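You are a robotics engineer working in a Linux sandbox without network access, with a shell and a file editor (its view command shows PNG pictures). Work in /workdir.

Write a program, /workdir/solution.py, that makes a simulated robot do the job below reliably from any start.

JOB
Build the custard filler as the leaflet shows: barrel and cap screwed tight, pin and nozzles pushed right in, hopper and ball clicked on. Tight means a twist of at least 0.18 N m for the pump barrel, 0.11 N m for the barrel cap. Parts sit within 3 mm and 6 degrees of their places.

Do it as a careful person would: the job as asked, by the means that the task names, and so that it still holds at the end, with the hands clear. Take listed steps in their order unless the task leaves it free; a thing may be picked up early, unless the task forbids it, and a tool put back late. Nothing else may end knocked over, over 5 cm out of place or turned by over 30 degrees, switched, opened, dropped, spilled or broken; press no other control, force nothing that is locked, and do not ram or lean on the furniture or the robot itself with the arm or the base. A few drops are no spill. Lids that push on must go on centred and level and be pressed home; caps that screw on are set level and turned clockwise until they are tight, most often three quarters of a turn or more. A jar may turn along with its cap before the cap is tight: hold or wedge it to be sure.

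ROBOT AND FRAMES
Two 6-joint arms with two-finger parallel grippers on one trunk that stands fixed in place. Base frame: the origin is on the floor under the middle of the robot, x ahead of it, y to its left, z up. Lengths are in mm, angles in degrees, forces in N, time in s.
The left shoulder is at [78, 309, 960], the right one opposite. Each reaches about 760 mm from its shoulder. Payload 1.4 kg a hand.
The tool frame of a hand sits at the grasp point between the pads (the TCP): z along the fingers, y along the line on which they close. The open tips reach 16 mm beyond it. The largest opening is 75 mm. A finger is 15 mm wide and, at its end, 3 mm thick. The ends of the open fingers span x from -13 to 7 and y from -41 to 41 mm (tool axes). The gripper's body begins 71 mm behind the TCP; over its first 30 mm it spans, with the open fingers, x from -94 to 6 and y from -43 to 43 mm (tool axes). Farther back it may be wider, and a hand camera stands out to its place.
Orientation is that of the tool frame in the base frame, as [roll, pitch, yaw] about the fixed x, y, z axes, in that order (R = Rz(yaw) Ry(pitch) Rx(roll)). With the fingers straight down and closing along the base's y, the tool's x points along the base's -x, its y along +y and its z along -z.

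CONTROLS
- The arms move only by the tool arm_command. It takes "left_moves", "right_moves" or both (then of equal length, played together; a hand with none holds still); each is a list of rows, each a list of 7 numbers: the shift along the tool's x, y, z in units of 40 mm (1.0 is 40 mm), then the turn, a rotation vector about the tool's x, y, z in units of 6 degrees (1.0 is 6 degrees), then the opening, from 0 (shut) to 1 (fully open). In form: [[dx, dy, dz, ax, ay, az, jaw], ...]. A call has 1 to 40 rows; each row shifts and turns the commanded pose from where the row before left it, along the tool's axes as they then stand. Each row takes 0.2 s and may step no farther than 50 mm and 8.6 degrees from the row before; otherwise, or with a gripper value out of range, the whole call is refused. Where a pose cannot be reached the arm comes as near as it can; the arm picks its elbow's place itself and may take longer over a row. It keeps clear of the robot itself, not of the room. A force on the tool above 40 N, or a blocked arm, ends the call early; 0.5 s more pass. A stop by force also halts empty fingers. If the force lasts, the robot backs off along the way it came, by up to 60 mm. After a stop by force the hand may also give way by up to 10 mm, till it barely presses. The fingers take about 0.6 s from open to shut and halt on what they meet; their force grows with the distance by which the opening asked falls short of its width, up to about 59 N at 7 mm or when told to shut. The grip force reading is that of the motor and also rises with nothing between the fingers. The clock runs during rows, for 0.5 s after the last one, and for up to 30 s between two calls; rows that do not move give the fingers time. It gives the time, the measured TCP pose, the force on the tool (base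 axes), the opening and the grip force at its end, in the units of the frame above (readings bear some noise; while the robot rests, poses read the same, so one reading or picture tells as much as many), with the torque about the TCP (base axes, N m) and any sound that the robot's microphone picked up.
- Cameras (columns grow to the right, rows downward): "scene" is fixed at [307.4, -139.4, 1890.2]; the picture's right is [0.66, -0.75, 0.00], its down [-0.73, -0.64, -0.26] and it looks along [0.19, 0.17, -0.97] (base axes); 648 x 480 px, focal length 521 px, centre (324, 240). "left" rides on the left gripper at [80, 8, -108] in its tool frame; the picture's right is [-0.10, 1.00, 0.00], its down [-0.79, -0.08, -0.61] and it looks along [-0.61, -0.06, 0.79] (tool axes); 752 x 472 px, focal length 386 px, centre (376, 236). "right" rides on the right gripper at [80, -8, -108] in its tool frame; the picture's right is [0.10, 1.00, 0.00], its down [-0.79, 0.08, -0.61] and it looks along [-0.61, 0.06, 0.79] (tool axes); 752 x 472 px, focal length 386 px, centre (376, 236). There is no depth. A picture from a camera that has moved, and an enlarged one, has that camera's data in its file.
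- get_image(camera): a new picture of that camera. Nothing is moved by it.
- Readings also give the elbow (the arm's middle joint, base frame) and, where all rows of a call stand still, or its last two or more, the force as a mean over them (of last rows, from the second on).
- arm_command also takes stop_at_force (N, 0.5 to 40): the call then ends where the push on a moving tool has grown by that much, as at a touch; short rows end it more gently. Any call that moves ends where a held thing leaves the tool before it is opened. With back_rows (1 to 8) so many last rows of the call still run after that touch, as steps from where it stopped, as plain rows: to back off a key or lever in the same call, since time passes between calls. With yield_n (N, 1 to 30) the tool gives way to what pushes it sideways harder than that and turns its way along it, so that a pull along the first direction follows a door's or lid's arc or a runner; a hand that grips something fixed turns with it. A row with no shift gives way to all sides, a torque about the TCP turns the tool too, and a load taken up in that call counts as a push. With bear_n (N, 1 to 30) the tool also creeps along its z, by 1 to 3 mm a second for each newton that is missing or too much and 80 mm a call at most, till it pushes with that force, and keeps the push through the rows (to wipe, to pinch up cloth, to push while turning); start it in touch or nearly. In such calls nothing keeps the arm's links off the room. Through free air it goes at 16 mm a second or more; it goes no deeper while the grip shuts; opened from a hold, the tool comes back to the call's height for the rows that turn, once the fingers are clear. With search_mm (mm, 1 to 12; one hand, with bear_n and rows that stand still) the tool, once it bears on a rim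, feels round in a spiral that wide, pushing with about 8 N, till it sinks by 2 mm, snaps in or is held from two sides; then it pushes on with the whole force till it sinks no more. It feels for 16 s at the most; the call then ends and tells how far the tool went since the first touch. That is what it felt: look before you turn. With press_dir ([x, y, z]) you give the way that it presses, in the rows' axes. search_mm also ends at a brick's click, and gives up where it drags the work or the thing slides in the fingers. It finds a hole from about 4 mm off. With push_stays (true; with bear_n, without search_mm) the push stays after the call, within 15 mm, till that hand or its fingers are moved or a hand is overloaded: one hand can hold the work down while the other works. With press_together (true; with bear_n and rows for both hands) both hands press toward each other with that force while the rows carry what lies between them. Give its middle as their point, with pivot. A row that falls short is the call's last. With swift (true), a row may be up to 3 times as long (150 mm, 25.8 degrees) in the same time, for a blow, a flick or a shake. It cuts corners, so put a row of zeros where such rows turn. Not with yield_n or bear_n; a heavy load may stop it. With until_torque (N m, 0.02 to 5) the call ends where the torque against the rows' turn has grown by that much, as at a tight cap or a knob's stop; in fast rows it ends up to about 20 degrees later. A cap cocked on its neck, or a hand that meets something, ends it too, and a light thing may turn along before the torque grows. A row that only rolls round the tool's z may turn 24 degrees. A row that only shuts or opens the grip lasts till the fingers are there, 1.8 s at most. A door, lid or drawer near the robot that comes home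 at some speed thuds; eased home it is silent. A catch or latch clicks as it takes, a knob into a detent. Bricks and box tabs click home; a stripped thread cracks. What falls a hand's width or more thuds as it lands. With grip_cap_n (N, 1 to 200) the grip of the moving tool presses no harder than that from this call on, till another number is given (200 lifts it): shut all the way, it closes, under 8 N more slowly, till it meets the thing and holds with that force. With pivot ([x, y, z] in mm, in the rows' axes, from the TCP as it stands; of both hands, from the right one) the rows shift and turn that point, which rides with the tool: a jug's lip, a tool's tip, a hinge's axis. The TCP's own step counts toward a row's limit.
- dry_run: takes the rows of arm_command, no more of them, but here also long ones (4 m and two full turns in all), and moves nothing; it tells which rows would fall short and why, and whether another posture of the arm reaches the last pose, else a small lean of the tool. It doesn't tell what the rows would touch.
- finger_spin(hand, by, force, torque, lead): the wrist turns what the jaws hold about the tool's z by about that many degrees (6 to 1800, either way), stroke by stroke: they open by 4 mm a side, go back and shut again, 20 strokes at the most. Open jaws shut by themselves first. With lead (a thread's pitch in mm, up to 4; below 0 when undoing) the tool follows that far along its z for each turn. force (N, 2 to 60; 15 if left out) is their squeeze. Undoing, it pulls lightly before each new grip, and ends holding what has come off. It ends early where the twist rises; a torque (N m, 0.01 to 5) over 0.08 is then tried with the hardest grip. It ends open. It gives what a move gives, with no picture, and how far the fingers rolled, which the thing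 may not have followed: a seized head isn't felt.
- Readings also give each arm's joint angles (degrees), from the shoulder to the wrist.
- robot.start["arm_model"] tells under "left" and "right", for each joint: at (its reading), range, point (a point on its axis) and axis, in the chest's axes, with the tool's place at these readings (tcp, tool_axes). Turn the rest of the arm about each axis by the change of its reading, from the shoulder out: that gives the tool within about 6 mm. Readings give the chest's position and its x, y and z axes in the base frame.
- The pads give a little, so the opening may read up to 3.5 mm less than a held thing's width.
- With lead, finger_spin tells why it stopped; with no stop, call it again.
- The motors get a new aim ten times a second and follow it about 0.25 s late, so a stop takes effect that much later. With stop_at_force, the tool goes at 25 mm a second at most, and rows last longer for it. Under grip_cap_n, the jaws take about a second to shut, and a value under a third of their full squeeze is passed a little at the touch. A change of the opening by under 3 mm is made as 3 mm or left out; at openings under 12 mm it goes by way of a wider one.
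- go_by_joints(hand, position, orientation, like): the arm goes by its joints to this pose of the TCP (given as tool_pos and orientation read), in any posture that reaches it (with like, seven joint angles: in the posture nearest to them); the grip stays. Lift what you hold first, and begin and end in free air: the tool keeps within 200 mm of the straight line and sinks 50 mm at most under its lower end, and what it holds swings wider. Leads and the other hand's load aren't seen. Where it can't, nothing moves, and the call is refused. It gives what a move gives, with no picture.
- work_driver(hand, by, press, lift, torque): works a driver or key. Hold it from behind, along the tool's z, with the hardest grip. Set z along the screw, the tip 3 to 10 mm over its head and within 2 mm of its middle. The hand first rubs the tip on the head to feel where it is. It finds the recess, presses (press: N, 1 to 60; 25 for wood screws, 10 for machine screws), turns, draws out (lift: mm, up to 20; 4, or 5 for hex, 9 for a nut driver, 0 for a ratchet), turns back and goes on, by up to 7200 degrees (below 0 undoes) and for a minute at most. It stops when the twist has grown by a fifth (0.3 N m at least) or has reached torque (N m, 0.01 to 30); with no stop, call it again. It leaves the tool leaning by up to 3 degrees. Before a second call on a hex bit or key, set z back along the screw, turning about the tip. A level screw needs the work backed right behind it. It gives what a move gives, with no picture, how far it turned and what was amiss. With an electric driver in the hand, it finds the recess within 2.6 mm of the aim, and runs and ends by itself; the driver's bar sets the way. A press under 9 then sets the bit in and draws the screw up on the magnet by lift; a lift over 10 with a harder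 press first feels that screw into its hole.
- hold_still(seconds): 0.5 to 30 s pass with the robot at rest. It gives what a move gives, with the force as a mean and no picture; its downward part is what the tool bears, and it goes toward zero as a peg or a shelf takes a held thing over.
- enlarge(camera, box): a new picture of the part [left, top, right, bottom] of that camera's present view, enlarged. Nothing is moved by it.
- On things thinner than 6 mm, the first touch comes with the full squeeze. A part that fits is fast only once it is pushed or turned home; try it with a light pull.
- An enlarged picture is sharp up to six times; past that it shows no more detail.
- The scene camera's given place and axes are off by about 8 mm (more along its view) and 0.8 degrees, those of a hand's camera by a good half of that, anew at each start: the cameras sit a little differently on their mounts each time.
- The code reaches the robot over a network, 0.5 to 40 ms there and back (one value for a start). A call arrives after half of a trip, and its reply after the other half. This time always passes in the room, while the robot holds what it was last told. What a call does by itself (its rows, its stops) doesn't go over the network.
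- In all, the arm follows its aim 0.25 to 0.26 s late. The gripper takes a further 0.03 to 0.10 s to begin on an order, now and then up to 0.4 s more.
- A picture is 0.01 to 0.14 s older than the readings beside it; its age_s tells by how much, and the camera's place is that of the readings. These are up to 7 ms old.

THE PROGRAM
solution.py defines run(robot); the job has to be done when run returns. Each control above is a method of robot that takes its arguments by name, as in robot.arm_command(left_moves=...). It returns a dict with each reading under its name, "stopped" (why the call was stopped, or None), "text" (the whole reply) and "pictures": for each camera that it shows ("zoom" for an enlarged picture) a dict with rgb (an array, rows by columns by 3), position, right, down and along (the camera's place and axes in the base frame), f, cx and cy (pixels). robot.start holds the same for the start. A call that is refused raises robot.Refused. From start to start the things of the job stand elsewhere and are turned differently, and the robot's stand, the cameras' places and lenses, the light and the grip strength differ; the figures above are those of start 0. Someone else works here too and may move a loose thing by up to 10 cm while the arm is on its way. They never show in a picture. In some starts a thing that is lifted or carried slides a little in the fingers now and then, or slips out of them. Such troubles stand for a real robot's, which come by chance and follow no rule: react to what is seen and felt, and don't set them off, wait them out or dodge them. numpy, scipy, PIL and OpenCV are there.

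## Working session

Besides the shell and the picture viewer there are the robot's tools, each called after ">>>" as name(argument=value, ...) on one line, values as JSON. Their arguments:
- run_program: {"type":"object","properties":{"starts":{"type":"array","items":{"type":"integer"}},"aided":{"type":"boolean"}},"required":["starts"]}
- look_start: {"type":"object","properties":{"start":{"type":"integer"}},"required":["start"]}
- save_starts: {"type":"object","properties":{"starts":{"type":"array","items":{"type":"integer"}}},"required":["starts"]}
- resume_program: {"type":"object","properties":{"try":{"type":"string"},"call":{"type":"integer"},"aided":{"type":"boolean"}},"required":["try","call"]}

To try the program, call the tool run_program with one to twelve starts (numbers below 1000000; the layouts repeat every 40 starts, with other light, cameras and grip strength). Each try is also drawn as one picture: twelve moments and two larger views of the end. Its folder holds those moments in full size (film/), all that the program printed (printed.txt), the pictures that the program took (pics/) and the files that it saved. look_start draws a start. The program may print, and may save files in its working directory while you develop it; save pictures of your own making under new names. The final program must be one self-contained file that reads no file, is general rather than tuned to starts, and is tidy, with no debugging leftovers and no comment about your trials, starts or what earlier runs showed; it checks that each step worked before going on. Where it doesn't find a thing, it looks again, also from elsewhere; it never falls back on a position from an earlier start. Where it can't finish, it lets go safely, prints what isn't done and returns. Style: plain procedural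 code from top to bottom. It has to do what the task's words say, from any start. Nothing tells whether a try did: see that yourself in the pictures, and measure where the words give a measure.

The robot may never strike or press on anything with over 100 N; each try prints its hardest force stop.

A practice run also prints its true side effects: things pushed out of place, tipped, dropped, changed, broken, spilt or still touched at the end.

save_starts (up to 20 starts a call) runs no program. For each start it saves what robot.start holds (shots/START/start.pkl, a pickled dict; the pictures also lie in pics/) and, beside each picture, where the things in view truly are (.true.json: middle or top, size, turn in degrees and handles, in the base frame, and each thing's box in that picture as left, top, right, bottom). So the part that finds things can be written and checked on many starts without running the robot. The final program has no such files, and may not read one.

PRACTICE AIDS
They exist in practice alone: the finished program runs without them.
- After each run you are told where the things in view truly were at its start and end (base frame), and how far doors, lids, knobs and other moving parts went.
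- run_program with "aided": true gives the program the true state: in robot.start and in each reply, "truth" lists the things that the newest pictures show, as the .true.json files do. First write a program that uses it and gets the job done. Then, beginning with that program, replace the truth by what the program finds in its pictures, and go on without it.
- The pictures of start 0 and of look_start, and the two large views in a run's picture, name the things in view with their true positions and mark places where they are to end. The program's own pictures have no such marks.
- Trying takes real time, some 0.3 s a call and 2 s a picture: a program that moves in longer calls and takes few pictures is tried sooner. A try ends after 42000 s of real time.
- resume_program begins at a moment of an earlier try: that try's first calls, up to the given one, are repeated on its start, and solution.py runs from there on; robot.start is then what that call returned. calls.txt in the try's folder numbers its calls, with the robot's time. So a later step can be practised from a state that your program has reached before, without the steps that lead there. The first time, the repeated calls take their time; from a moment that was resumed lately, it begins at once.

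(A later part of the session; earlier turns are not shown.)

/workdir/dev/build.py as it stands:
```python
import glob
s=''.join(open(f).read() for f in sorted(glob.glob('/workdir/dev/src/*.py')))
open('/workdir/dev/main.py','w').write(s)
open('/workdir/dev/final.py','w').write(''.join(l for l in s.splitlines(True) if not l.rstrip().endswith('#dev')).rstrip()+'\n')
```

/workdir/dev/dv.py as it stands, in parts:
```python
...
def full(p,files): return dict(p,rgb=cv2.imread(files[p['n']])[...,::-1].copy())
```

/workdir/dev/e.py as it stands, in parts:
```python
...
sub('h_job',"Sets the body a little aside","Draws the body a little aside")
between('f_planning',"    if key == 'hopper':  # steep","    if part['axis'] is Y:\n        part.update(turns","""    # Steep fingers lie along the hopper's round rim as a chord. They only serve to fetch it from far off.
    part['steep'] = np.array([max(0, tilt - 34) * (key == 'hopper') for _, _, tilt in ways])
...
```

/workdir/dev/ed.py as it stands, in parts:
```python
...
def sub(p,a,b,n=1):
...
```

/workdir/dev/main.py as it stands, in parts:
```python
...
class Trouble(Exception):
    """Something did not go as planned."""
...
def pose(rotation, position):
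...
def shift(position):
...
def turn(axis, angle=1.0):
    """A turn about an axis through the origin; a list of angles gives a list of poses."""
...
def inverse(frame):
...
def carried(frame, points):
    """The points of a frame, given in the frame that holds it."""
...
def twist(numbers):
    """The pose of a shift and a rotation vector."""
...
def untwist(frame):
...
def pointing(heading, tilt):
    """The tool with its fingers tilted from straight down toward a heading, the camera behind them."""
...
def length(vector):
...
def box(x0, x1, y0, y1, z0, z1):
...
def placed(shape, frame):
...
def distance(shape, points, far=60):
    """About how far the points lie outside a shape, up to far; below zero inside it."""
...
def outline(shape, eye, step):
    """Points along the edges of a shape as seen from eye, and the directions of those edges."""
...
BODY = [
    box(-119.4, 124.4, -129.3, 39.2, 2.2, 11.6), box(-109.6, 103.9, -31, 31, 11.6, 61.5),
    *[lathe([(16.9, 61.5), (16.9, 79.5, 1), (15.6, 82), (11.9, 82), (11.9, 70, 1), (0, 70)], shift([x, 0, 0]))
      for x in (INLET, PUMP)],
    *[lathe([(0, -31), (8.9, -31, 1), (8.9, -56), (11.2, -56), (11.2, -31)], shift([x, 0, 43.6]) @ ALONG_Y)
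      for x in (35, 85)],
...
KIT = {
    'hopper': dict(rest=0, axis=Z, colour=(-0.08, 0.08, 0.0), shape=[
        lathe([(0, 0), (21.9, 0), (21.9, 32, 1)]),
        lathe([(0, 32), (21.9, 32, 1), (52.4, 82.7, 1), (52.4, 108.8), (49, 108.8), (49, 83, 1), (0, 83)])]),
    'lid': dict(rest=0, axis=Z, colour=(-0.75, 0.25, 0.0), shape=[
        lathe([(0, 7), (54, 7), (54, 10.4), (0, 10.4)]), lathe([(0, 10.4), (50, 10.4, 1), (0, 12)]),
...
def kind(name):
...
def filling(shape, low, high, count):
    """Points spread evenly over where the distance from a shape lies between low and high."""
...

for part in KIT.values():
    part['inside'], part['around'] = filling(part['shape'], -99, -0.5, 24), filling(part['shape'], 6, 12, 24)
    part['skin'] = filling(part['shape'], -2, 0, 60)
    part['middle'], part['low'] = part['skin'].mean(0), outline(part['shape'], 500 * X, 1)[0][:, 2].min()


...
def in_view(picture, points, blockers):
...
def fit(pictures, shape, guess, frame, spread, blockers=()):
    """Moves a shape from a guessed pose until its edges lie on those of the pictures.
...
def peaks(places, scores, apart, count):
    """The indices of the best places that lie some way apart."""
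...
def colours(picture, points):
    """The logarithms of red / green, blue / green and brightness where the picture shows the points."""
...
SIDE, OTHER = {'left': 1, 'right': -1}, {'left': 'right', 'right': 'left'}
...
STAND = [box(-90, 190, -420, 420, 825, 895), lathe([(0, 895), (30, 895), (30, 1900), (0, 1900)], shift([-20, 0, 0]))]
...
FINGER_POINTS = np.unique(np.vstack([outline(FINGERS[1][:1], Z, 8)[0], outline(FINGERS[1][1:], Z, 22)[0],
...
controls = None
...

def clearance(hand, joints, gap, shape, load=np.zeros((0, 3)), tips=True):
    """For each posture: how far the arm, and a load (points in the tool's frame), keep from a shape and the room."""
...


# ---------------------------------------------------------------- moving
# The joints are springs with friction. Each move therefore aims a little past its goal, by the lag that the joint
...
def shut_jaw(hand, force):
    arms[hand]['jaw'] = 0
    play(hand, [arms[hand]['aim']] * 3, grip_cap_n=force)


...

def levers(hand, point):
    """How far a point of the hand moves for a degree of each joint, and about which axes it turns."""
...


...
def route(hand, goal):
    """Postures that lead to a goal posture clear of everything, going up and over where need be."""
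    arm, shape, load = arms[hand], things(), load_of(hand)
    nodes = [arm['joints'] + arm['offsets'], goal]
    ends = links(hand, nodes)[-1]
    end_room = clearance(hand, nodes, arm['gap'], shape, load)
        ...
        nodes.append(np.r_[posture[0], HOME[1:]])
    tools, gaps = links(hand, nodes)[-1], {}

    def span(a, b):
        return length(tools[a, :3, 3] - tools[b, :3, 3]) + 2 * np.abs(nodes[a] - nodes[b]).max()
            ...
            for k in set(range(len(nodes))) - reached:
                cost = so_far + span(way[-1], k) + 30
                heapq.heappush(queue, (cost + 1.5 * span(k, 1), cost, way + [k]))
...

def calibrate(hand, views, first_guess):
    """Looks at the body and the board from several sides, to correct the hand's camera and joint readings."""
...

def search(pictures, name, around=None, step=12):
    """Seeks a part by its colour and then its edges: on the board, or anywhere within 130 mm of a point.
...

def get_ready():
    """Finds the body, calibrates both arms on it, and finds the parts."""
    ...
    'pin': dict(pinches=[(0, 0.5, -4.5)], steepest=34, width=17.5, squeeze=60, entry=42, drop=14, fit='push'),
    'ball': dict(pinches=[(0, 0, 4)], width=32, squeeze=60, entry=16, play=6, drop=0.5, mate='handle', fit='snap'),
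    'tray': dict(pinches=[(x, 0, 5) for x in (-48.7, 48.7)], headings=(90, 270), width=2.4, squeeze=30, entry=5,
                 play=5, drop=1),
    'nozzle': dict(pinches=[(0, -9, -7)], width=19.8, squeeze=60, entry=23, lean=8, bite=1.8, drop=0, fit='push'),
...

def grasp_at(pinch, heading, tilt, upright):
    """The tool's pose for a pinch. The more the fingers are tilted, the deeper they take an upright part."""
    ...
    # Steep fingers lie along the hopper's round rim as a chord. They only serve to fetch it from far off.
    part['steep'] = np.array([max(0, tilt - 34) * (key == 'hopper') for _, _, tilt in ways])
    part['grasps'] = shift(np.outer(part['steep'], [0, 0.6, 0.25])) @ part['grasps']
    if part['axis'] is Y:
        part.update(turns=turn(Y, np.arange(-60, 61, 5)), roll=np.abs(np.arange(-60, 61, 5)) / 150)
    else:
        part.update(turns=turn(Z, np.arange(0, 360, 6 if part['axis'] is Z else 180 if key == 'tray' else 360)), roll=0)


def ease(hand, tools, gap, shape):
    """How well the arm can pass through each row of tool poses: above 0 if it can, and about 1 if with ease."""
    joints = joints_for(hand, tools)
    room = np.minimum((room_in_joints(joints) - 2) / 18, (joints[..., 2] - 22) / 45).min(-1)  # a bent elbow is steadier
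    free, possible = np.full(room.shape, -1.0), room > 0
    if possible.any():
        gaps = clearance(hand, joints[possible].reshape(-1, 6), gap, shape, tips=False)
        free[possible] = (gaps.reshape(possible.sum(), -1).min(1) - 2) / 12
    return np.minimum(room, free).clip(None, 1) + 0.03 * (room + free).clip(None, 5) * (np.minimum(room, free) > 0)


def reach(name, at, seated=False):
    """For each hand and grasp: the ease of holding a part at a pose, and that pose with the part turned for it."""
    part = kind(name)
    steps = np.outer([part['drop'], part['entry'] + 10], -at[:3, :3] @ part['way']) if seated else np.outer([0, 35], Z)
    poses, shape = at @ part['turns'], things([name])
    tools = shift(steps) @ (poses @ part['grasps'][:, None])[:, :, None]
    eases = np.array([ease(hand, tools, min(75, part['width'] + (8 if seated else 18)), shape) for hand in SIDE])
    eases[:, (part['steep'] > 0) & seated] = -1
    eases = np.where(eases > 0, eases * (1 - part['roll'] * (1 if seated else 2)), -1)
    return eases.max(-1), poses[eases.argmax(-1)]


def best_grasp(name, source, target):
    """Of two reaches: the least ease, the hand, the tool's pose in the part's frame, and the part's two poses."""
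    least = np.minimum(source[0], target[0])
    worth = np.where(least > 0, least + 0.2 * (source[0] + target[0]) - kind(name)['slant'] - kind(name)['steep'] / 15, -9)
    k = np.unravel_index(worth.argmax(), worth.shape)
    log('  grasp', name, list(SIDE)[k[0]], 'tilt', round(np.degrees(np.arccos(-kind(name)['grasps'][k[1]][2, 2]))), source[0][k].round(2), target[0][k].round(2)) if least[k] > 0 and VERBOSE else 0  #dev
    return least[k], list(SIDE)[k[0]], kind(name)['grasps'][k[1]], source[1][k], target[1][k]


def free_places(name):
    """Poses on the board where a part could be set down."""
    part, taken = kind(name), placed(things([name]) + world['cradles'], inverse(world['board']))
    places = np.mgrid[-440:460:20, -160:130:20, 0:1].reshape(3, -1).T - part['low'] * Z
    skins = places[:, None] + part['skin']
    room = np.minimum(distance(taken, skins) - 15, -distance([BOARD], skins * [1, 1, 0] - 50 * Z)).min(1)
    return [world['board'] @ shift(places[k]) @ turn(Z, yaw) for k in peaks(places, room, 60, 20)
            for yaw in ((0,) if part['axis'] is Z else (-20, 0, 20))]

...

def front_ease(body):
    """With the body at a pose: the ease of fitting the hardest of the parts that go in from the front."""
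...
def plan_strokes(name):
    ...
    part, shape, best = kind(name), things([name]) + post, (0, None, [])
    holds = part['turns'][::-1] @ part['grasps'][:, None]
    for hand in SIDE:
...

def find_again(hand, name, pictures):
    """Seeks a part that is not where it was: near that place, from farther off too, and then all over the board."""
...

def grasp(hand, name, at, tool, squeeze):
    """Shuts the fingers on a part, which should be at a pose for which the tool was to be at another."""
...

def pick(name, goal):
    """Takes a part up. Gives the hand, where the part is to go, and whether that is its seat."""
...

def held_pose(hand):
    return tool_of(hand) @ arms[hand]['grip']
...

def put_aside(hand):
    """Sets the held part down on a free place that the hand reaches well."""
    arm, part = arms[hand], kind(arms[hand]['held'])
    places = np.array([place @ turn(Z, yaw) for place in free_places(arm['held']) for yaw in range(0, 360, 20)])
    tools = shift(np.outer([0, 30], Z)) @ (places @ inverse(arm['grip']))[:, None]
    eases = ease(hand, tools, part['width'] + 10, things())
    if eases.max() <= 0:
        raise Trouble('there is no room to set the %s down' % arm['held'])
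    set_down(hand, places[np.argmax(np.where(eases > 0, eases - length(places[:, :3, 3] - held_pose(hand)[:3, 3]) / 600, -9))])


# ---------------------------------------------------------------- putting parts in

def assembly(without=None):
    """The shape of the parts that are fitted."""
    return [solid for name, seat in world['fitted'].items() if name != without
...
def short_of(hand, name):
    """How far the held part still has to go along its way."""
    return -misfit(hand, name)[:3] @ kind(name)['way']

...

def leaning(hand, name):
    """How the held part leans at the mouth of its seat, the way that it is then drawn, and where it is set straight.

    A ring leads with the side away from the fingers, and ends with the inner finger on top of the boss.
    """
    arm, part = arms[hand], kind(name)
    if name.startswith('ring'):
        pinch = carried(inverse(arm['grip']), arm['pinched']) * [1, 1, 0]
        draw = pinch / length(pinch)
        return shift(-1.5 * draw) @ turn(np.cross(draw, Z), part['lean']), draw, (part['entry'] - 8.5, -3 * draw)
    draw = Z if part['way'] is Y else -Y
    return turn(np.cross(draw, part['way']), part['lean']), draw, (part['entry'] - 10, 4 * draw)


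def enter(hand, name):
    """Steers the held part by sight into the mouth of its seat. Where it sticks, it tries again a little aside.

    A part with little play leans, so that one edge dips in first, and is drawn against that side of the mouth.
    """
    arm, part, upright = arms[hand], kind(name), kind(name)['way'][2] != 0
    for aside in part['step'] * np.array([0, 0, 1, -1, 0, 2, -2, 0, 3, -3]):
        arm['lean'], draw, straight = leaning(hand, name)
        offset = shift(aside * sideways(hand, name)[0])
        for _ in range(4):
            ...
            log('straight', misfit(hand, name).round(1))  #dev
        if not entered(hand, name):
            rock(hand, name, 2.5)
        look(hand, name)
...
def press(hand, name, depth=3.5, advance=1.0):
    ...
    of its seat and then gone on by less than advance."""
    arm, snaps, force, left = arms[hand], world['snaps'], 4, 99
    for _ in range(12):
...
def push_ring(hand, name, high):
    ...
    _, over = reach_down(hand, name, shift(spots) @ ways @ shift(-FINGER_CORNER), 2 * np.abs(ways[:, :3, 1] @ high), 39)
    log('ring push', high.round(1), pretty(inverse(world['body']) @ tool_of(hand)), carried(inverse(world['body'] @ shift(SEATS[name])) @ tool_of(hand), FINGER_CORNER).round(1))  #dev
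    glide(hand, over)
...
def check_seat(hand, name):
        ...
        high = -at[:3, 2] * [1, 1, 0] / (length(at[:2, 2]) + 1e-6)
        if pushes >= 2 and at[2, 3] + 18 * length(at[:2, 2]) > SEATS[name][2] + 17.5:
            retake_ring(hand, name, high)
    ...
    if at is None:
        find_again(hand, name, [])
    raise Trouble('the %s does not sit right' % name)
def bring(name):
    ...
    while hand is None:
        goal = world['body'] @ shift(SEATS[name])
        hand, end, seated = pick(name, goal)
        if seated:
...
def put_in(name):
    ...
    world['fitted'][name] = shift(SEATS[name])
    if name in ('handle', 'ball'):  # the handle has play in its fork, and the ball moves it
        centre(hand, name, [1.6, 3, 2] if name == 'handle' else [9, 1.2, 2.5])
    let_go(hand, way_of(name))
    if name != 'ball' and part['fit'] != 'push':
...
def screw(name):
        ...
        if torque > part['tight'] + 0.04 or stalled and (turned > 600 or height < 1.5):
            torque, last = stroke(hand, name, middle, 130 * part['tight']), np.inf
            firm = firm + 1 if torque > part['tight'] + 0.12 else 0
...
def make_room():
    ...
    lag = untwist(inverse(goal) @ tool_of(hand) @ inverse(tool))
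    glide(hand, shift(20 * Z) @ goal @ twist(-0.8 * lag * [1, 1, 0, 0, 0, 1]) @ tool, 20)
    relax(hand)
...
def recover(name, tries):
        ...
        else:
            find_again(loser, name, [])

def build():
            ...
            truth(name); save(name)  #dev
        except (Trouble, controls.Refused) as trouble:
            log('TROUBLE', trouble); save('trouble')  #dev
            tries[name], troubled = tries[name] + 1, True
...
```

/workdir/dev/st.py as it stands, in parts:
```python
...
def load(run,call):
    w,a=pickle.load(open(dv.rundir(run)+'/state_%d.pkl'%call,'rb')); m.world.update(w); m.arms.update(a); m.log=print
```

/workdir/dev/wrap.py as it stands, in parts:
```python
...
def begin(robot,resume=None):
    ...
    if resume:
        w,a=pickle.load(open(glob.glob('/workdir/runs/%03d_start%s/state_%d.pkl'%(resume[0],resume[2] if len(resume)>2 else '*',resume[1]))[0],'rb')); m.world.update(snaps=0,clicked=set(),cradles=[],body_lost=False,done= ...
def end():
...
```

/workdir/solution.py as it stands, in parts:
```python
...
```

View /workdir/view/a.png

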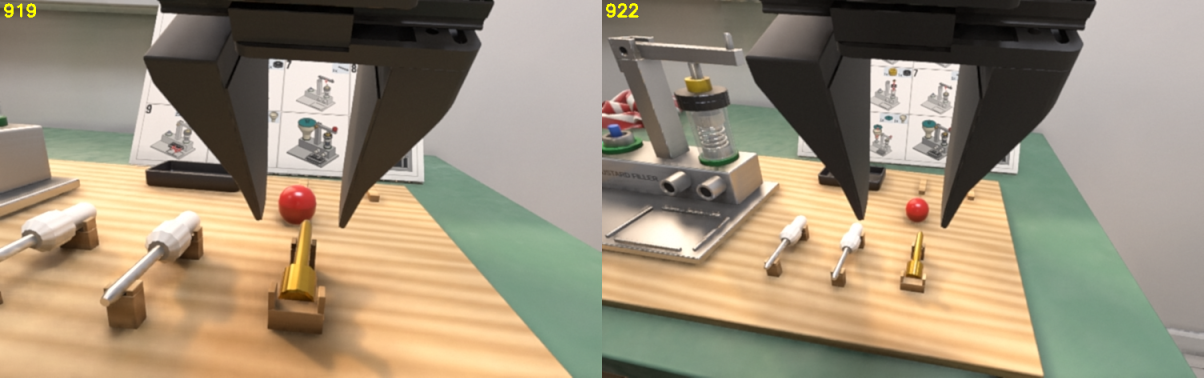

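```bash
cd /workdir/dev; cat ed.py; cat > e1.py <<'E'
from ed import *
B,D,E_,F,G,H=['src/%s.py'%n for n in ('b_kit','d_arm','e_looking','f_planning','g_handling','h_job')]
# ---- kit
sub(B,"""for part in KIT.values():
    part['inside']""","""def grounded(part, at):
    \"\"\"A pose of a part, raised or lowered until it just touches the level z = 0.\"\"\"
    return shift(-carried(at, part['edges'])[:, 2].min() * Z) @ at


# The tilts about x in which a part may lie after a fall.
FALLS = dict(hopper=(70,), handle=(0, 90, -90), ring=(0,), collar=(90,), cone=(103,), pin=(-7,), nozzle=(0,),
             piston=(100,), spring=(90,), barrel=(90,))

for key, part in KIT.items():
    part['inside']""")
sub(B,"""    part['skin'] = filling(part['shape'], -2, 0, 60)
    part['middle'], part['low'] = part['skin'].mean(0), outline(part['shape'], 500 * X, 1)[0][:, 2].min()
""","""    part['skin'], part['edges'] = filling(part['shape'], -2, 0, 60), outline(part['shape'], 500 * X, 1)[0]
    part['middle'], part['foot'] = part['skin'].mean(0), grounded(part, np.eye(4))
    part['lies'] = [shift(part['rest'] * Z)] + [grounded(part, turn(X, tilt)) for tilt in FALLS.get(key, ())]
""")
# ---- arm
between(D,"def clearance(","# ---------------------------------------------------------------- moving",'''def clearance(hand, joints, gap, shape, load=np.zeros((0, 3)), touch=False):
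    """For each posture: how far the arm, and a load (points in the tool's frame), keep from a shape and the room.

    Fingertips that are to touch something only count when they go into it.
    """
    frames = links(hand, joints)
    fingers = FINGER_POINTS + [0, gap / 2, 0]
    local, (middles, radii) = np.vstack([fingers, fingers * [1, -1, 1], load]), arm_balls(frames)
    points = np.hstack([middles, local @ frames[6][:, :3, :3].transpose(0, 2, 1) + frames[6][:, None, :3, 3]])
    other_arm = arms[OTHER[hand]]['stays'] or [box(-100, 300, *np.sort(-SIDE[hand] * np.array([220, 460])), 915, 1350)]
    on_board = carried(inverse(world['board']), points)
    leaflet = np.maximum(180 + 0.3 * on_board[..., 2] - on_board[..., 1], on_board[..., 2] - 300)
    gaps = np.minimum.reduce([distance(shape + world['unseen'] + STAND, points, 80), on_board[..., 2], leaflet,
                              distance(other_arm, points, 100) - 20])
    tips = np.r_[0 * radii, local[:, 2] >= 0] * touch
    return (gaps + tips * (18 + 3 * gaps) - np.r_[radii, np.zeros(len(local))]).min(1)


''')
sub(D,"play(hand, [arms[hand]['aim']] * 3, grip_cap_n=force)","play(hand, [resting(hand)] * 3, grip_cap_n=force)")
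sub(D,"def levers(",'''def descend(hand, goal):
    """Comes down to a pose. On the last bit the joints already bear on their friction, and follow one to one."""
    arm = arms[hand]
    glide(hand, shift(5 * Z) @ goal, 40)
    play(hand, [arm['aim'] + joints_for(hand, goal) - arm['joints'] - arm['offsets']] * 2)


def levers(''')
sub(D,'''    tools, gaps = links(hand, nodes)[-1], {}
''','''    tools, gaps = links(hand, nodes)[-1], {}
    overboard = np.maximum(0, -110 - carried(inverse(world['board']), tools[:, :3, 3])[:, 1]) * bool(arm['held'])
''')
sub(D,"cost = so_far + span(way[-1], k) + 30","cost = so_far + span(way[-1], k) + 30 + 8 * overboard[k] * (k != 1)")
sub(D,'''going up and over where need be."""''','''going up and over where need be.

    A load is kept over the board as far as that can be done.
    """''')
# ---- looking
between(E_,"def search(","def get_ready(",'''def search(pictures, name, lie, around, step):
    """Seeks a part that lies in a given way by its colour and then its edges: within 200 mm of a point, or all over.

    step is the angle between the turns that are tried. Gives the pose and how well it fits, or None and 0.
    """
    part, others, undisturbed = kind(name), things([name]) + STAND, not world['cradles']
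    round_part = part['axis'] is Z and lie[2, 2] > 0.9
    facings = world['board'] @ turn(Z, np.arange(0, 360, 360 if round_part else step)) @ lie
    facings[:, :3, 3], middle = 0, part['middle'] * (Z if part['axis'] is Z else 1)
    places = np.mgrid[-560:580:4, -290:200:4, 1:2].reshape(3, -1).T - Z
    inland = -distance([BOARD], places - 50 * Z)
    places = carried(world['board'], places - np.outer(12 * (inland < 0), Z))[(inland > 15) | (not undisturbed)]
    for level, rise in ((6, 11.6), (30, 50)):  # on the body's plate and block
        places[distance(placed(BODY[:2], world['body']), places + level * Z) < 0, 2] += rise
    places = places[slice(None) if around is None else length(places - around) < 200] + carried(lie, middle)[2] * Z
    places = places[distance(others, places) > (8 if undisturbed else 3)]
    views = [(picture, like) for picture in pictures for like in [likeness(picture, part)] if like]

    def contrast(like, facing, at):
        return sum(sign * colours(like, at[..., None, :] + carried(facing, part[key] - middle)).mean(-1)
                   for sign, key in ((1, 'inside'), (-1, 'around')))

    scores, counts = np.zeros((len(facings), len(places))), np.full(len(places), 0.3)
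    for picture, like in views:
        seen = in_view(picture, places, others)
        counts += seen
        seen &= colours(dict(like, colours=cv2.dilate(like['colours'], np.ones((25, 25)))), places) > 0.4
        scores[:, seen] += [contrast(like, facing, places[seen]) for facing in facings]
    best, slope = (None, 0), 0 if undisturbed else 8
    for k in peaks(places, scores.max(0) / counts, 20, 6):
        for facing in facings[list({scores[:, k].argmax(), scores[:, k].argmax() - len(facings) // 2})]:
            at, worths = shift(places[k]) @ facing @ shift(-middle), []
            shares = [in_view(picture, carried(at, part['skin']), others).mean() for picture, _ in views]
            order = np.argsort([length(picture['pose'][:3, 3] - places[k]) for picture, _ in views])
            for picture, like in [views[i] for i in order if shares[i] > max(0.6, max(shares) - 0.15)][:3]:
                wide = 3 if worths else 4 + 0.15 * length(part['skin'] - middle).max()
                spread = [wide, wide, 1.5 + slope / 4, slope, slope, 0 if round_part else wide / 2 + slope]
                at, quality = fit([picture], part['shape'], at, shift(carried(at, middle)), spread, others)
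                worths.append(quality + 0.5 * contrast(like, pose(at[:3, :3], np.zeros(3)), carried(at, middle)))
            if distance(others, carried(at, part['skin'])).min() > -1 - slope / 2:
                best = max(best, (at, (sum(worths) + 0.1) / (len(worths) + 0.25)), key=lambda result: result[1])
    return best


def find(pictures, name, around=None, step=12):
    """Seeks a part in pictures; once the work has begun, fallen over too. Tells whether it is now known where it is."""
    lies = kind(name)['lies'][:None if world['cradles'] else 1]
    at, worth = max((search(pictures, name, lie, around, step) for lie in lies), key=lambda result: result[1])
    if worth > 0.55:
        world['loose'][name] = at
    return worth > 0.55


def survey(names, pictures=()):
    """Seeks parts all over the board, from more and more places, and gives those that it has not found."""
    pictures, missing = list(pictures), list(names)
    world['unseen'] = placed([LOOSE_PARTS], world['board'])
    for spots, view in (((), ()), ((-380, -170, 170, 380), (380, 12, 0)), ((400, 200, 0, -200, -400), (300, 25, 25)),
                        ((-400, -200, 0, 200, 400), (300, 25, -25))):
        for x in spots:
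            pictures += look_at(carried(world['board'], [x, -10, 10]), *view)
        missing = [name for name in missing if not (pictures and find(pictures, name, step=12 if spots else 90))]
        if not missing:
            break
    world['unseen'] = []
    return missing


''')
sub(E_,"def calibrate(hand",'''def look_at(target, *view):
    """A list with a picture of a point from the nearer hand, or an empty one if that has no such view of it."""
    hand = nearer_hand(target)
    tool = viewpoint(hand, target, *view)
    if tool is None or arms[hand]['held']:
        return []
    if arms[hand]['jaw'] < 75:
        open_jaw(hand, 75)
    travel(hand, tool)
    return [snap(hand)]


def calibrate(hand''')
# ---- planning
sub(F,"entry=16, play=6, drop=0.5, mate='handle', fit='snap'),","entry=16, bite=2.5, play=6, drop=0.5, mate='handle',\n                 fit='snap'),")
sub(F,"""width=2.4, squeeze=30, entry=5,
                 play=5, drop=1),""","""width=2.4, squeeze=30, entry=5,
                 lean=7, play=5, drop=1),""")
sub(F,"pinches=[(x, 0, 5) for x in (-48.7, 48.7)]","pinches=[(x, 0, 7) for x in (-48.7, 48.7)]")
sub(F,"def grasp_at(",'''# For parts that lie awkwardly: where the middle of the pads may take them, and how far they may lean when set upright.
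RESCUES = dict(hopper=([(x, 0, 99) for x in (-50.7, 50.7)], 10), handle=([(118.3, 0, 16)], 30), collar=([(0, 0, 7)], 45),
               cone=([(0, 0, 18)], 30), pin=([(0, -7, 0)], 0), nozzle=([(0, -8, 0)], 0), piston=([(0, 0, 50)], 30),
               spring=([(0, 0, 18)], 33), barrel=([(0, 0, 52)], 20))


def grasp_at(''')
sub(F,"""(key == 'hopper') for _, _, tilt in ways])""","""(key == 'hopper') for _, _, tilt in ways])""")
sub(F,"""360)), roll=0)
""","""360)), roll=0)
    if key in ('spring', 'collar', 'barrel'):  # both ends are alike
        flip = shift((part['edges'][:, 2].min() + part['edges'][:, 2].max()) * Z) @ turn(X, 180)
        part['turns'] = np.vstack([part['turns'], part['turns'] @ flip])
    if key in RESCUES:
        pads, most = RESCUES[key]
        ways = list(itertools.product(pads, (90,) if part['axis'] is Z else (90, 270), range(-130, 131, 10)))
        part['rescues'] = np.array([shift(pad) @ pointing(*way) @ shift([-1, 0, -11]) for pad, *way in ways])
        leans = turn(part['rescues'][:, :3, 1] * np.array([[np.clip(tilt - np.clip(tilt, -10, 30), -most, most)]
                                                           for _, _, tilt in ways]))
        part['leans'] = np.array([inverse(part['foot']) @ grounded(part, lean) for lean in leans])
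""")
between(F,"def ease(","def front_ease(",'''def ease(hand, tools, gap, shape):
    """How well the arm can pass through each row of tool poses: above 0 if it can, and about 1 if with ease."""
    joints = joints_for(hand, tools)
    room = np.minimum((room_in_joints(joints) - 2) / 18, (joints[..., 2] - 22) / 45).min(-1)  # a bent elbow is steadier
    free, possible = np.full(room.shape, -1.0), (room > 0) & (tools[..., 0, 2, 2] < -0.25)
    if possible.any():
        gaps = clearance(hand, joints[possible].reshape(-1, 6), gap, shape, touch=True)
        free[possible] = (gaps.reshape(possible.sum(), -1).min(1) - 2) / 12
    return np.minimum(room, free).clip(None, 1) + 0.03 * (room + free).clip(None, 5) * (np.minimum(room, free) > 0)


def reach(name, at, seated=False, grasps=None):
    """For each hand and grasp: the ease of holding a part at a pose, and that pose with the part turned for it."""
    part = kind(name)
    steps = np.outer([part['drop'], part['entry'] + 10], -at[:3, :3] @ part['way']) if seated else np.outer([0, 45], Z)
    poses, shape = at @ part['turns'], things([name])
    tools = shift(steps) @ (poses @ (part['grasps'] if grasps is None else grasps)[:, None])[:, :, None]
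    eases = np.array([ease(hand, tools, min(75, part['width'] + (8 if seated else 18)), shape) for hand in SIDE])
    if seated:
        eases[:, part['steep'] > 0] = -1
    level = 1 - np.abs(tools[:, :, 0, 2, 1]) * (0.4 if seated else 0.8)
    eases = np.where(eases > 0, eases * level, -1)
    return eases.max(-1), poses[eases.argmax(-1)]


def best_grasp(name, source, target):
    """Of two reaches: the least ease, the hand, the tool's pose in the part's frame, and the part's two poses."""
    least = np.minimum(source[0], target[0])
    worth = np.where(least > 0, least + 0.2 * (source[0] + target[0]) - kind(name)['slant'] - kind(name)['steep'] / 15, -9)
    k = np.unravel_index(worth.argmax(), worth.shape)
    return least[k], list(SIDE)[k[0]], kind(name)['grasps'][k[1]], source[1][k], target[1][k]


def free_places(name, lies=(), yaws=(-20, 0, 20)):
    """Poses on the board where a part could be set down, upright or lying in one of the given ways."""
    part, taken = kind(name), placed(things([name]) + world['cradles'], inverse(world['board']))

    def room(poses):
        skins = np.array([carried(at, part['skin']) for at in poses])
        return np.minimum(distance(taken, skins) - 15, -distance([BOARD], skins * [1, 1, 0] - 50 * Z)).min(1)

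    spots = np.mgrid[-440:460:20, -160:130:20, 0:1].reshape(3, -1).T
    spots = spots[peaks(spots, room(shift(spots) @ part['foot']), 60, 20)]
    poses = np.array([shift(spot) @ turn(Z, yaw) @ lie for spot in spots for lie in (part['foot'], *lies)
                      for yaw in ((0,) if part['axis'] is Z and lie[2, 2] > 0.9 else yaws)]).reshape(-1, 4, 4)
    return world['board'] @ poses[room(poses) > -5] if len(poses) else poses


def plan_rescue(name, target):
    """For a part that lies awkwardly: chooses the first of up to three moves after which a grasp takes it to its seat."""
    part = kind(name)
    source = reach(name, world['loose'][name], grasps=part['rescues'])
    for places in (free_places(name), free_places(name, [lie for lie in part['lies'] if lie[2, 2] < 0.9], range(0, 360, 30))):
        upright = places[:, 2, 2] > 0.9
        leans = np.where(upright[:, None, None, None], part['leans'], np.eye(4))
        takes = np.array([reach(name, place, grasps=part['rescues'])[0] for place in places])
        leaves = [reach(name, place, grasps=lean @ part['rescues']) for place, lean in zip(places, leans)]
        eases = np.array([leave[0] for leave in leaves]) * (1 - 0.5 * length(leans[:, None, :, :2, 2]))
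        onward = np.array([best_grasp(name, reach(name, place), target)[0] if good else -1
                           for place, good in zip(places, upright)])
        for _ in range(3):
            worth = np.minimum(np.minimum(source[0], eases), onward[:, None, None]) + 0.02 * (source[0] + eases)
            place, *k = np.unravel_index(worth.argmax(), worth.shape)
            if worth.max() > 0.12:
                log('  rescue', name, _, worth.max().round(2), k, pretty(inverse(world['board']) @ places[place]))  #dev
                return (list(SIDE)[k[0]], part['rescues'][k[1]], source[1][k[0], k[1]], inverse(leans[place, k[1]]),
                        leaves[place][1][k[0], k[1]])
            onward = np.minimum(np.minimum(takes[:, None], eases).max((2, 3)), onward).max(1)
    return None


def plan(name, goal):
    """Chooses how to take a part to its seat or, where no one grasp does that well, to a free place on the way.

    Gives the hand, the grasp, the part's pose for it, a change of the part's frame that makes it fit where it is to go,
    and the free place or None.
    """
    source, target = reach(name, world['loose'][name]), reach(name, goal, True)
    least, *choice, end = best_grasp(name, source, target)
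    best = 3 * least, *choice, inverse(end) @ goal, None
    for place in free_places(name) if least < 0.25 and source[0].max() > 0 else ():
        between = reach(name, place)
        first, *choice, end = best_grasp(name, source, between)
        second = best_grasp(name, between, target)[0]
        worth = min(first, second) + 0.2 * second - length(place[:3, 3] - world['loose'][name][:3, 3]) / 2000
        best = max(best, (worth if min(first, second) > 0 else -1, *choice, np.eye(4), end), key=lambda result: result[0])
    log('  grasp', name, best[1], 'tilt', round(np.degrees(np.arccos(-best[2][2, 2]))), round(best[0], 2), best[-1] is None) if best[0] > 0 else 0  #dev
    choice = best[1:] if best[0] > 0 else 'rescues' in kind(name) and plan_rescue(name, target)
    if not choice:
        raise Trouble('the %s is out of reach' % name)
    return choice


''')
sub(F,"""        part.update(turns=turn(Y, np.arange(-60, 61, 5)), roll=np.abs(np.arange(-60, 61, 5)) / 150)
    else:
        part.update(turns=turn(Z, np.arange(0, 360, 6 if part['axis'] is Z else 180 if key == 'tray' else 360)), roll=0)
""","""        part['turns'] = turn(Y, np.arange(-60, 61, 5))
    else:
        part['turns'] = turn(Z, np.arange(0, 360, 6 if part['axis'] is Z else 180 if key == 'tray' else 360))
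""")
sub(F,"holds = part['turns'][::-1] @ part['grasps'][:, None]","holds = turn(Z, np.arange(354, -1, -6)) @ part['grasps'][:, None]")
# ---- handling
between(G,"def find_again(","def grasp(",'''def find_again(name, pictures=()):
    """Seeks a part that is not where it was: near that place, from farther off too, and then all over the board."""
    pictures, place = list(pictures), carried(world['loose'].pop(name), kind(name)['middle'])
    place[2] = world['board'][2, 3]
    for view in ((330, 15), (330, 30, 35), (330, 30, -35)):
        world['unseen'] = placed([box(-110, 110, -110, 110, 0, 80)], shift(place))
        pictures += look_at(place, *view)
        world['unseen'] = []
        if find(pictures, name, place):
            return
    if survey([name], pictures):
        raise Trouble('the %s is not to be found' % name)


def locate(name, pictures):
    """Measures a loose part in close pictures. Tells whether it still stands about where it was thought to."""
    part, others, guess = kind(name), things([name]), world['loose'][name]
    for wide, slope in ((5, 2 if part['axis'] is Y else 0.4), (8, 7)):
        spread = [wide, wide, wide * len(pictures) / 2, slope, slope, wide / 2 * (part['axis'] is not Z or guess[2, 2] < 0.9)]
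        at, quality = fit(pictures, part['shape'], guess, shift(carried(guess, part['middle'])), spread, others)
        if quality > 0.45:
            break
    else:
        find_again(name)
        return False
    best = at, 0
    for roll in (0, 180, 90, 270) if name == 'handle' else ():  # only its peg tells which way round it lies
        for end in (at @ turn(X, roll), at @ turn(X, roll) @ shift([117.3, 0, 0]) @ turn(Z, 180)):
            quality = fit(pictures, part['shape'][1:], end, end, [0.7] * 3 + [0] * 3, placed(part['shape'][:1], end))[1]
            best = max(best, (end, quality), key=lambda result: result[1])
        if best[1] > 0.4:
            break
    world['loose'][name] = best[0]
    change = untwist(inverse(guess) @ best[0])
    return length(change[:3]) < 15 and length(change[3:]) < 20


''')
between(G,"def pick(","def held_pose(",'''def pick(name):
    """Takes a part up. Gives the hand, and a free place where it is to be set down or None if it can go to its seat."""
    part = kind(name)
    if name not in world['loose'] and survey([name]):
        raise Trouble('the %s is not to be found' % name)
    for tries in range(7):
        hand, hold, world['loose'][name], change, place = plan(name, world['body'] @ shift(SEATS[name]))
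        open_jaw(hand, part['width'] + 18)
        travel(hand, shift(52 * Z) @ world['loose'][name] @ hold)
        pictures = [snap(hand)]
        if not locate(name, pictures):
            continue
        settle(hand, shift(22 * Z) @ world['loose'][name] @ hold)
        # It takes both pictures to tell how far off a see-through part is.
        if not locate(name, [snap(hand)] + ([] if part['shape'][0]['opaque'] else pictures)):
            continue
        descend(hand, world['loose'][name] @ hold)
        if grasp(hand, name, world['loose'][name], world['loose'][name] @ hold, part['squeeze']):
            low = tool_of(hand)
            glide(hand, shift(25 * Z) @ low)
            if see_held(hand, [snap(hand, held_points(hand))], things([name])):
                miss = carried(inverse(arms[hand]['grip']), FINGERTIP) - carried(hold, FINGERTIP)
                log('pinch', name, miss.round(1))  #dev
                if tries > 1 or place is not None or length(miss) < 6 and (miss[2] > -1.8 or not name.startswith('ring')):
                    arms[hand]['grip'] = arms[hand]['grip'] @ change
                    del world['loose'][name]
                    return hand, place
            if holding(hand):
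                descend(hand, low)
        open_jaw(hand, part['width'] + 18)
        glide(hand, shift(35 * Z) @ tool_of(hand))
    raise Trouble('the %s cannot be taken up' % name)


''')
between(G,"def put_aside(","# ---------------------------------------------------------------- putting parts in",'''def put_aside(hand):
    """Sets the held part down on a free place that the hand reaches well, as upright as the grip allows."""
    arm, part = arms[hand], kind(arms[hand]['held'])
    places = (free_places(arm['held'], yaws=(0,))[:, None] @ turn(Z, np.arange(0, 360, 20))).reshape(-1, 4, 4)
    for lean in turn(arm['grip'][1, :3], np.array([0, 15, -15, 30, -30, 60, -60, 90, -90])):
        grip = arm['grip'] @ inverse(grounded(part, lean)) @ part['foot']
        eases = ease(hand, shift(np.outer([0, 30], Z)) @ (places @ inverse(grip))[:, None], part['width'] + 10, things())
        if eases.max(initial=0) > 0:
            worths = np.where(eases > 0, eases - length(places[:, :3, 3] - held_pose(hand)[:3, 3]) / 600, -9)
            arm['grip'] = grip
            return set_down(hand, places[worths.argmax()])
    raise Trouble('there is no room to set the %s down' % arm['held'])


''')
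sub(G,'''    """How far the held part still has to go along its way."""
    return -misfit(hand, name)[:3] @ kind(name)['way']''','''    """How far the held part, or the corner that it leads with, still has to go along its way."""
    return (arms[hand]['lean'][:3, 3] - misfit(hand, name)[:3]) @ kind(name)['way']''')
between(G,"def leaning(","def enter(",'''def leaning(hand, name):
    """How the held part leans at the mouth of its seat, the way that it is then drawn, and where it is set straight.

    A ring leads with the side away from the fingers, and ends with the inner finger on top of the boss. The tray leads
    with a corner by the fingers. The handle keeps off the stop behind its fork.
    """
    arm, part = arms[hand], kind(name)
    pinch = carried(inverse(arm['grip']), arm['pinched']) * [1, 1, 0]
    if name.startswith('ring'):
        draw = pinch / length(pinch)
        return shift(-1.5 * draw) @ turn(np.cross(draw, Z), part['lean']), draw, (part['entry'] - 8.5, -3 * draw)
    if name == 'tray':
        draw = np.sqrt(0.5) * np.array([np.sign(pinch[0]), -1, 0])
        return shift(6.7 * Z - 3.5 * draw) @ turn(np.cross(Z, draw), part['lean']), 1.2 * draw, (-2, 2 * draw)
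    draw, off = Z if part['way'] is Y else -Y, 3 * X * (name == 'handle')
    return shift(off) @ turn(np.cross(draw, part['way']), part['lean']), draw, (part['entry'] - 10, 4 * draw + off)


''')
sub(G,"""np.array([0, 0, 1, -1, 0, 2, -2, 0, 3, -3]):
        arm['lean'], draw, straight = leaning(hand, name)
""","""np.array([0, 0, 1, -1, 0, 2, -2, 0]):
        joints = joints_for(hand, tool_before(hand, name, part['entry']))
        if min(room_in_joints(joints), clearance(hand, [joints], arm['gap'], things(), touch=True)[0] + 4) < 0:
            break
        arm['lean'], draw, straight = leaning(hand, name)
""")
sub(G,"""    arm, snaps, force, left = arms[hand], world['snaps'], 4, 99""","""    arm, snaps, force, left = arms[hand], world['snaps'], 12 if name == 'ball' else 4, 99""")
sub(G,"""    log('ring push',""","""    glide(hand, shift(14 * world['body'][:3, :3] @ high - 8 * Z) @ tool_of(hand), 25)
    log('ring push',""")
sub(G,"if pushes >= 2 and","if pushes >= 3 and")
sub(G,"""        find_again(hand, name, [])""","""        find_again(name)""")
between(G,"        goal = world['body'] @ shift(SEATS[name])\n        hand, end","    if not entered(hand, name):\n        come_near","""        hand, place = pick(name)
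        if place is not None:
            hand = set_down(hand, place)
""")
sub(G,"""    if name in ('handle', 'ball'):  # the handle has play in its fork, and the ball moves it
        centre(hand, name, [1.6, 3, 2] if name == 'handle' else [9, 1.2, 2.5])
""","""    if name in TOLERANCES:
        centre(hand, name, TOLERANCES[name])
""")
sub(F,"# For parts that lie awkwardly","""# The handle has play in its fork, the ball moves it, and the tray has play in its frame: how well they are centred.
TOLERANCES = dict(handle=(1.6, 3, 2), ball=(9, 1.2, 2.5), tray=(1.4, 1.4, 2))

# For parts that lie awkwardly""")
sub(G,"middle, 130 * part['tight'])","middle, 8 + 85 * part['tight'])")
sub(H,"find_again(loser, name, [])","find_again(name)")
sub(H,"twist(-0.8 * lag","twist(-0.5 * lag")
sub(H,"except (Trouble, controls.Refused) as trouble:","except (Trouble, ValueError, controls.Refused) as trouble:")
sub(H,"log('TROUBLE', trouble)","log('TROUBLE', trouble, __import__('traceback').format_exc() if isinstance(trouble, ValueError) else '')")
E
python3 e1.py && python3 build.py && python3 -c "
import main as m
for k,p in m.KIT.items(): print(k,len(p['turns']),len(p['grasps']),len(p.get('rescues',[])),[m.untwist(l).round(1)[2:4].tolist() for l in p['lies']])"
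```

```text
def path(p): return '/workdir/dev/src/'+p+('' if p.endswith('.py') else '.py')
def sub(p,a,b,n=1):
    s=open(path(p)).read(); assert a in s,(p,a); open(path(p),'w').write(s.replace(a,b) if n==0 else s.replace(a,b,n))
def between(p,a,b,new):
    s=open(path(p)).read(); i=s.index(a); j=s.index(b,i) if b else len(s); open(path(p),'w').write(s[:i]+new+s[j:])Traceback (most recent call last):
  File "/workdir/dev/e1.py", line 4, in <module>
    sub(B,"""for part in KIT.values():
    ~~~^^^^^^^^^^^^^^^^^^^^^^^^^^^^^^^
        part['inside']""","""def grounded(part, at):
        ^^^^^^^^^^^^^^^^^^^^^^^^^^^^^^^^^^^^^^^^^^^^
    ...<8 lines>...
    for key, part in KIT.items():
    ^^^^^^^^^^^^^^^^^^^^^^^^^^^^^
        part['inside']""")
        ^^^^^^^^^^^^^^^^^^
  File "/workdir/dev/ed.py", line 3, in sub
    s=open(path(p)).read(); assert a in s,(p,a); open(path(p),'w').write(s.replace(a,b) if n==0 else s.replace(a,b,n))
      ~~~~^^^^^^^^^
FileNotFoundError: [Errno 2] No such file or directory: '/workdir/dev/src/src/b_kit.py'
```

```bash
cd /workdir/dev; sed -i "s#\['src/%s.py'%n for#['%s.py'%n for#; s/not world\['cradles'\]/not world['at_work']/; s/None if world\['cradles'\] else 1/None if world['at_work'] else 1/" e1.py; cat >> e1.py <<'E'
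sub(E_,"cradles=[], snaps=0, clicked=set())","cradles=[], snaps=0, clicked=set(),\n                 at_work=False)")
sub(E_,"if not kind(name)['rest']])\n","if not kind(name)['rest']])\n    world['at_work'] = True\n")
E
python3 e1.py && sed -i "s/m.world.update(snaps=0,/m.world.update(at_work=True,snaps=0,/" wrap.py && sed -i "s/m.world.update(w);/m.world.update(at_work=True); m.world.update(w);/" st.py && python3 build.py && python3 -c "
import main as m
for k,p in m.KIT.items(): print(k,len(p['turns']),len(p['grasps']),len(p.get('rescues',[])),[m.untwist(l).round(1)[2:4].tolist() for l in p['lies']])"; cat t13.py
```

```text
hopper 60 30 54 [[0.0, 0.0], [20.9, 70.0]]
lid 60 15 0 [[0.0, 0.0]]
tray 2 60 0 [[0.0, 0.0]]
handle 1 90 54 [[16.0, 0.0], [7.7, 0.0], [7.6, 90.0], [7.6, -90.0]]
cap 60 15 0 [[0.0, 0.0]]
ball 60 15 0 [[0.0, 0.0]]
ring 60 30 0 [[7.0, 0.0], [-0.4, 0.0]]
collar 120 15 27 [[0.0, 0.0], [13.0, 90.0]]
cone 60 15 27 [[0.0, 0.0], [11.1, 103.0]]
pin 25 10 54 [[20.0, 0.0], [8.7, -7.0]]
nozzle 25 15 54 [[20.0, 0.0], [9.8, 0.0]]
piston 60 15 27 [[0.0, 0.0], [18.7, 100.0]]
spring 120 15 27 [[0.0, 0.0], [15.9, 90.0]]
barrel 120 15 27 [[0.0, 0.0], [22.0, 90.0]]
import st, sys, numpy as np, main as m
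from main import *
np.set_printoptions(suppress=True,linewidth=200,precision=2)
st.load(sys.argv[1],int(sys.argv[2])); m.VERBOSE=False
for a in arms.values(): a['held']=None
print(untwist(world['body']).round())
for name in SEATS:
    if name in world['fitted']: continue
    goal=world['body']@shift(SEATS[name])
    s,t=reach(name,world['loose'][name]),reach(name,goal,True)
    print(name,'at',world['loose'][name][:3,3].round(),'src',s[0].max(1),'tgt',t[0].max(1),'both',np.minimum(s[0],t[0]).max(1),end=' ')
    try:
        r=plan(name,goal); print(r[0],r[-1],'tilt',round(np.degrees(np.arccos(-r[1][2,2]))),'' if r[-1] else r[3][:3,3].round())
    except Trouble as e: print(e)
    if name.startswith('nozzle') or name=='pin': print(s[0].round(2)); print(t[0].round(2))
    del world['loose'][name]; world['fitted'][name]=shift(SEATS[name])
```

```bash
cd /workdir; ls; ls dev dev/src; wc -l dev/src/* dev/final.py; cat dev/build.py; cat dev/go.py
```

```text
dev
pics
runs
shots
solution.py
start0
view
dev:
__pycache__
all3.pkl
ba.py
ba2.py
ba3.py
base.py
body0.pkl
body0.py
body1.pkl
build.py
cal24.pkl
calls.py
cams2.pkl
col.py
data.py
drift.py
dv.py
e.py
e1.py
ed.py
ex1.py
final.py
fine.py
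fing.py
geo.py
go.py
kerr.py
kin0.py
layout.pkl
leaf.py
lg.sh
m1.py
main.py
mont.py
montf.py
ref.py
rows.py
show.py
sm.sh
springs.pkl
src
src_v10
src_v6
src_v7
src_v8
src_v9
st.py
stiff.py
t1.py
t10.py
t11.py
t12.py
t13.py
t14.py
t15.py
t16.py
t17.py
t18.py
t19.py
t2.py
t3.py
t4.py
t5.py
t6.py
t7.py
t8.py
t9.py
t_route.py
tp.py
tq.py
tr.py
ts.py
wrap.py
wt.py
zooms.sh

dev/src:
a_geometry.py
b_kit.py
c_vision.py
d_arm.py
e_looking.py
f_planning.py
g_handling.py
h_job.py
   218 dev/src/a_geometry.py
    86 dev/src/b_kit.py
   152 dev/src/c_vision.py
   363 dev/src/d_arm.py
   258 dev/src/e_looking.py
   213 dev/src/f_planning.py
   595 dev/src/g_handling.py
   141 dev/src/h_job.py
  1998 dev/final.py
  4024 total
import glob
s=''.join(open(f).read() for f in sorted(glob.glob('/workdir/dev/src/*.py')))
open('/workdir/dev/main.py','w').write(s)
open('/workdir/dev/final.py','w').write(''.join(l for l in s.splitlines(True) if not l.rstrip().endswith('#dev')).rstrip()+'\n')
"""go.py RUN CALL 'python code' : writes the dev solution"""
import sys
res=None if sys.argv[1]=='-' else (int(sys.argv[1].split('.')[0]),int(sys.argv[2]))+tuple(sys.argv[1].split('.')[1:])
body=''.join('    '+l+'\n' for l in sys.argv[3].split('\n'))
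open('/workdir/solution.py','w').write("import sys\nsys.path.insert(0,'/workdir/dev')\nfrom wrap import *\nfrom main import *\nfrom wrap import log\ndef job():\n"+body+"def run(robot):\n    begin(robot,%r); guarded(job)\n"%(res,))
```

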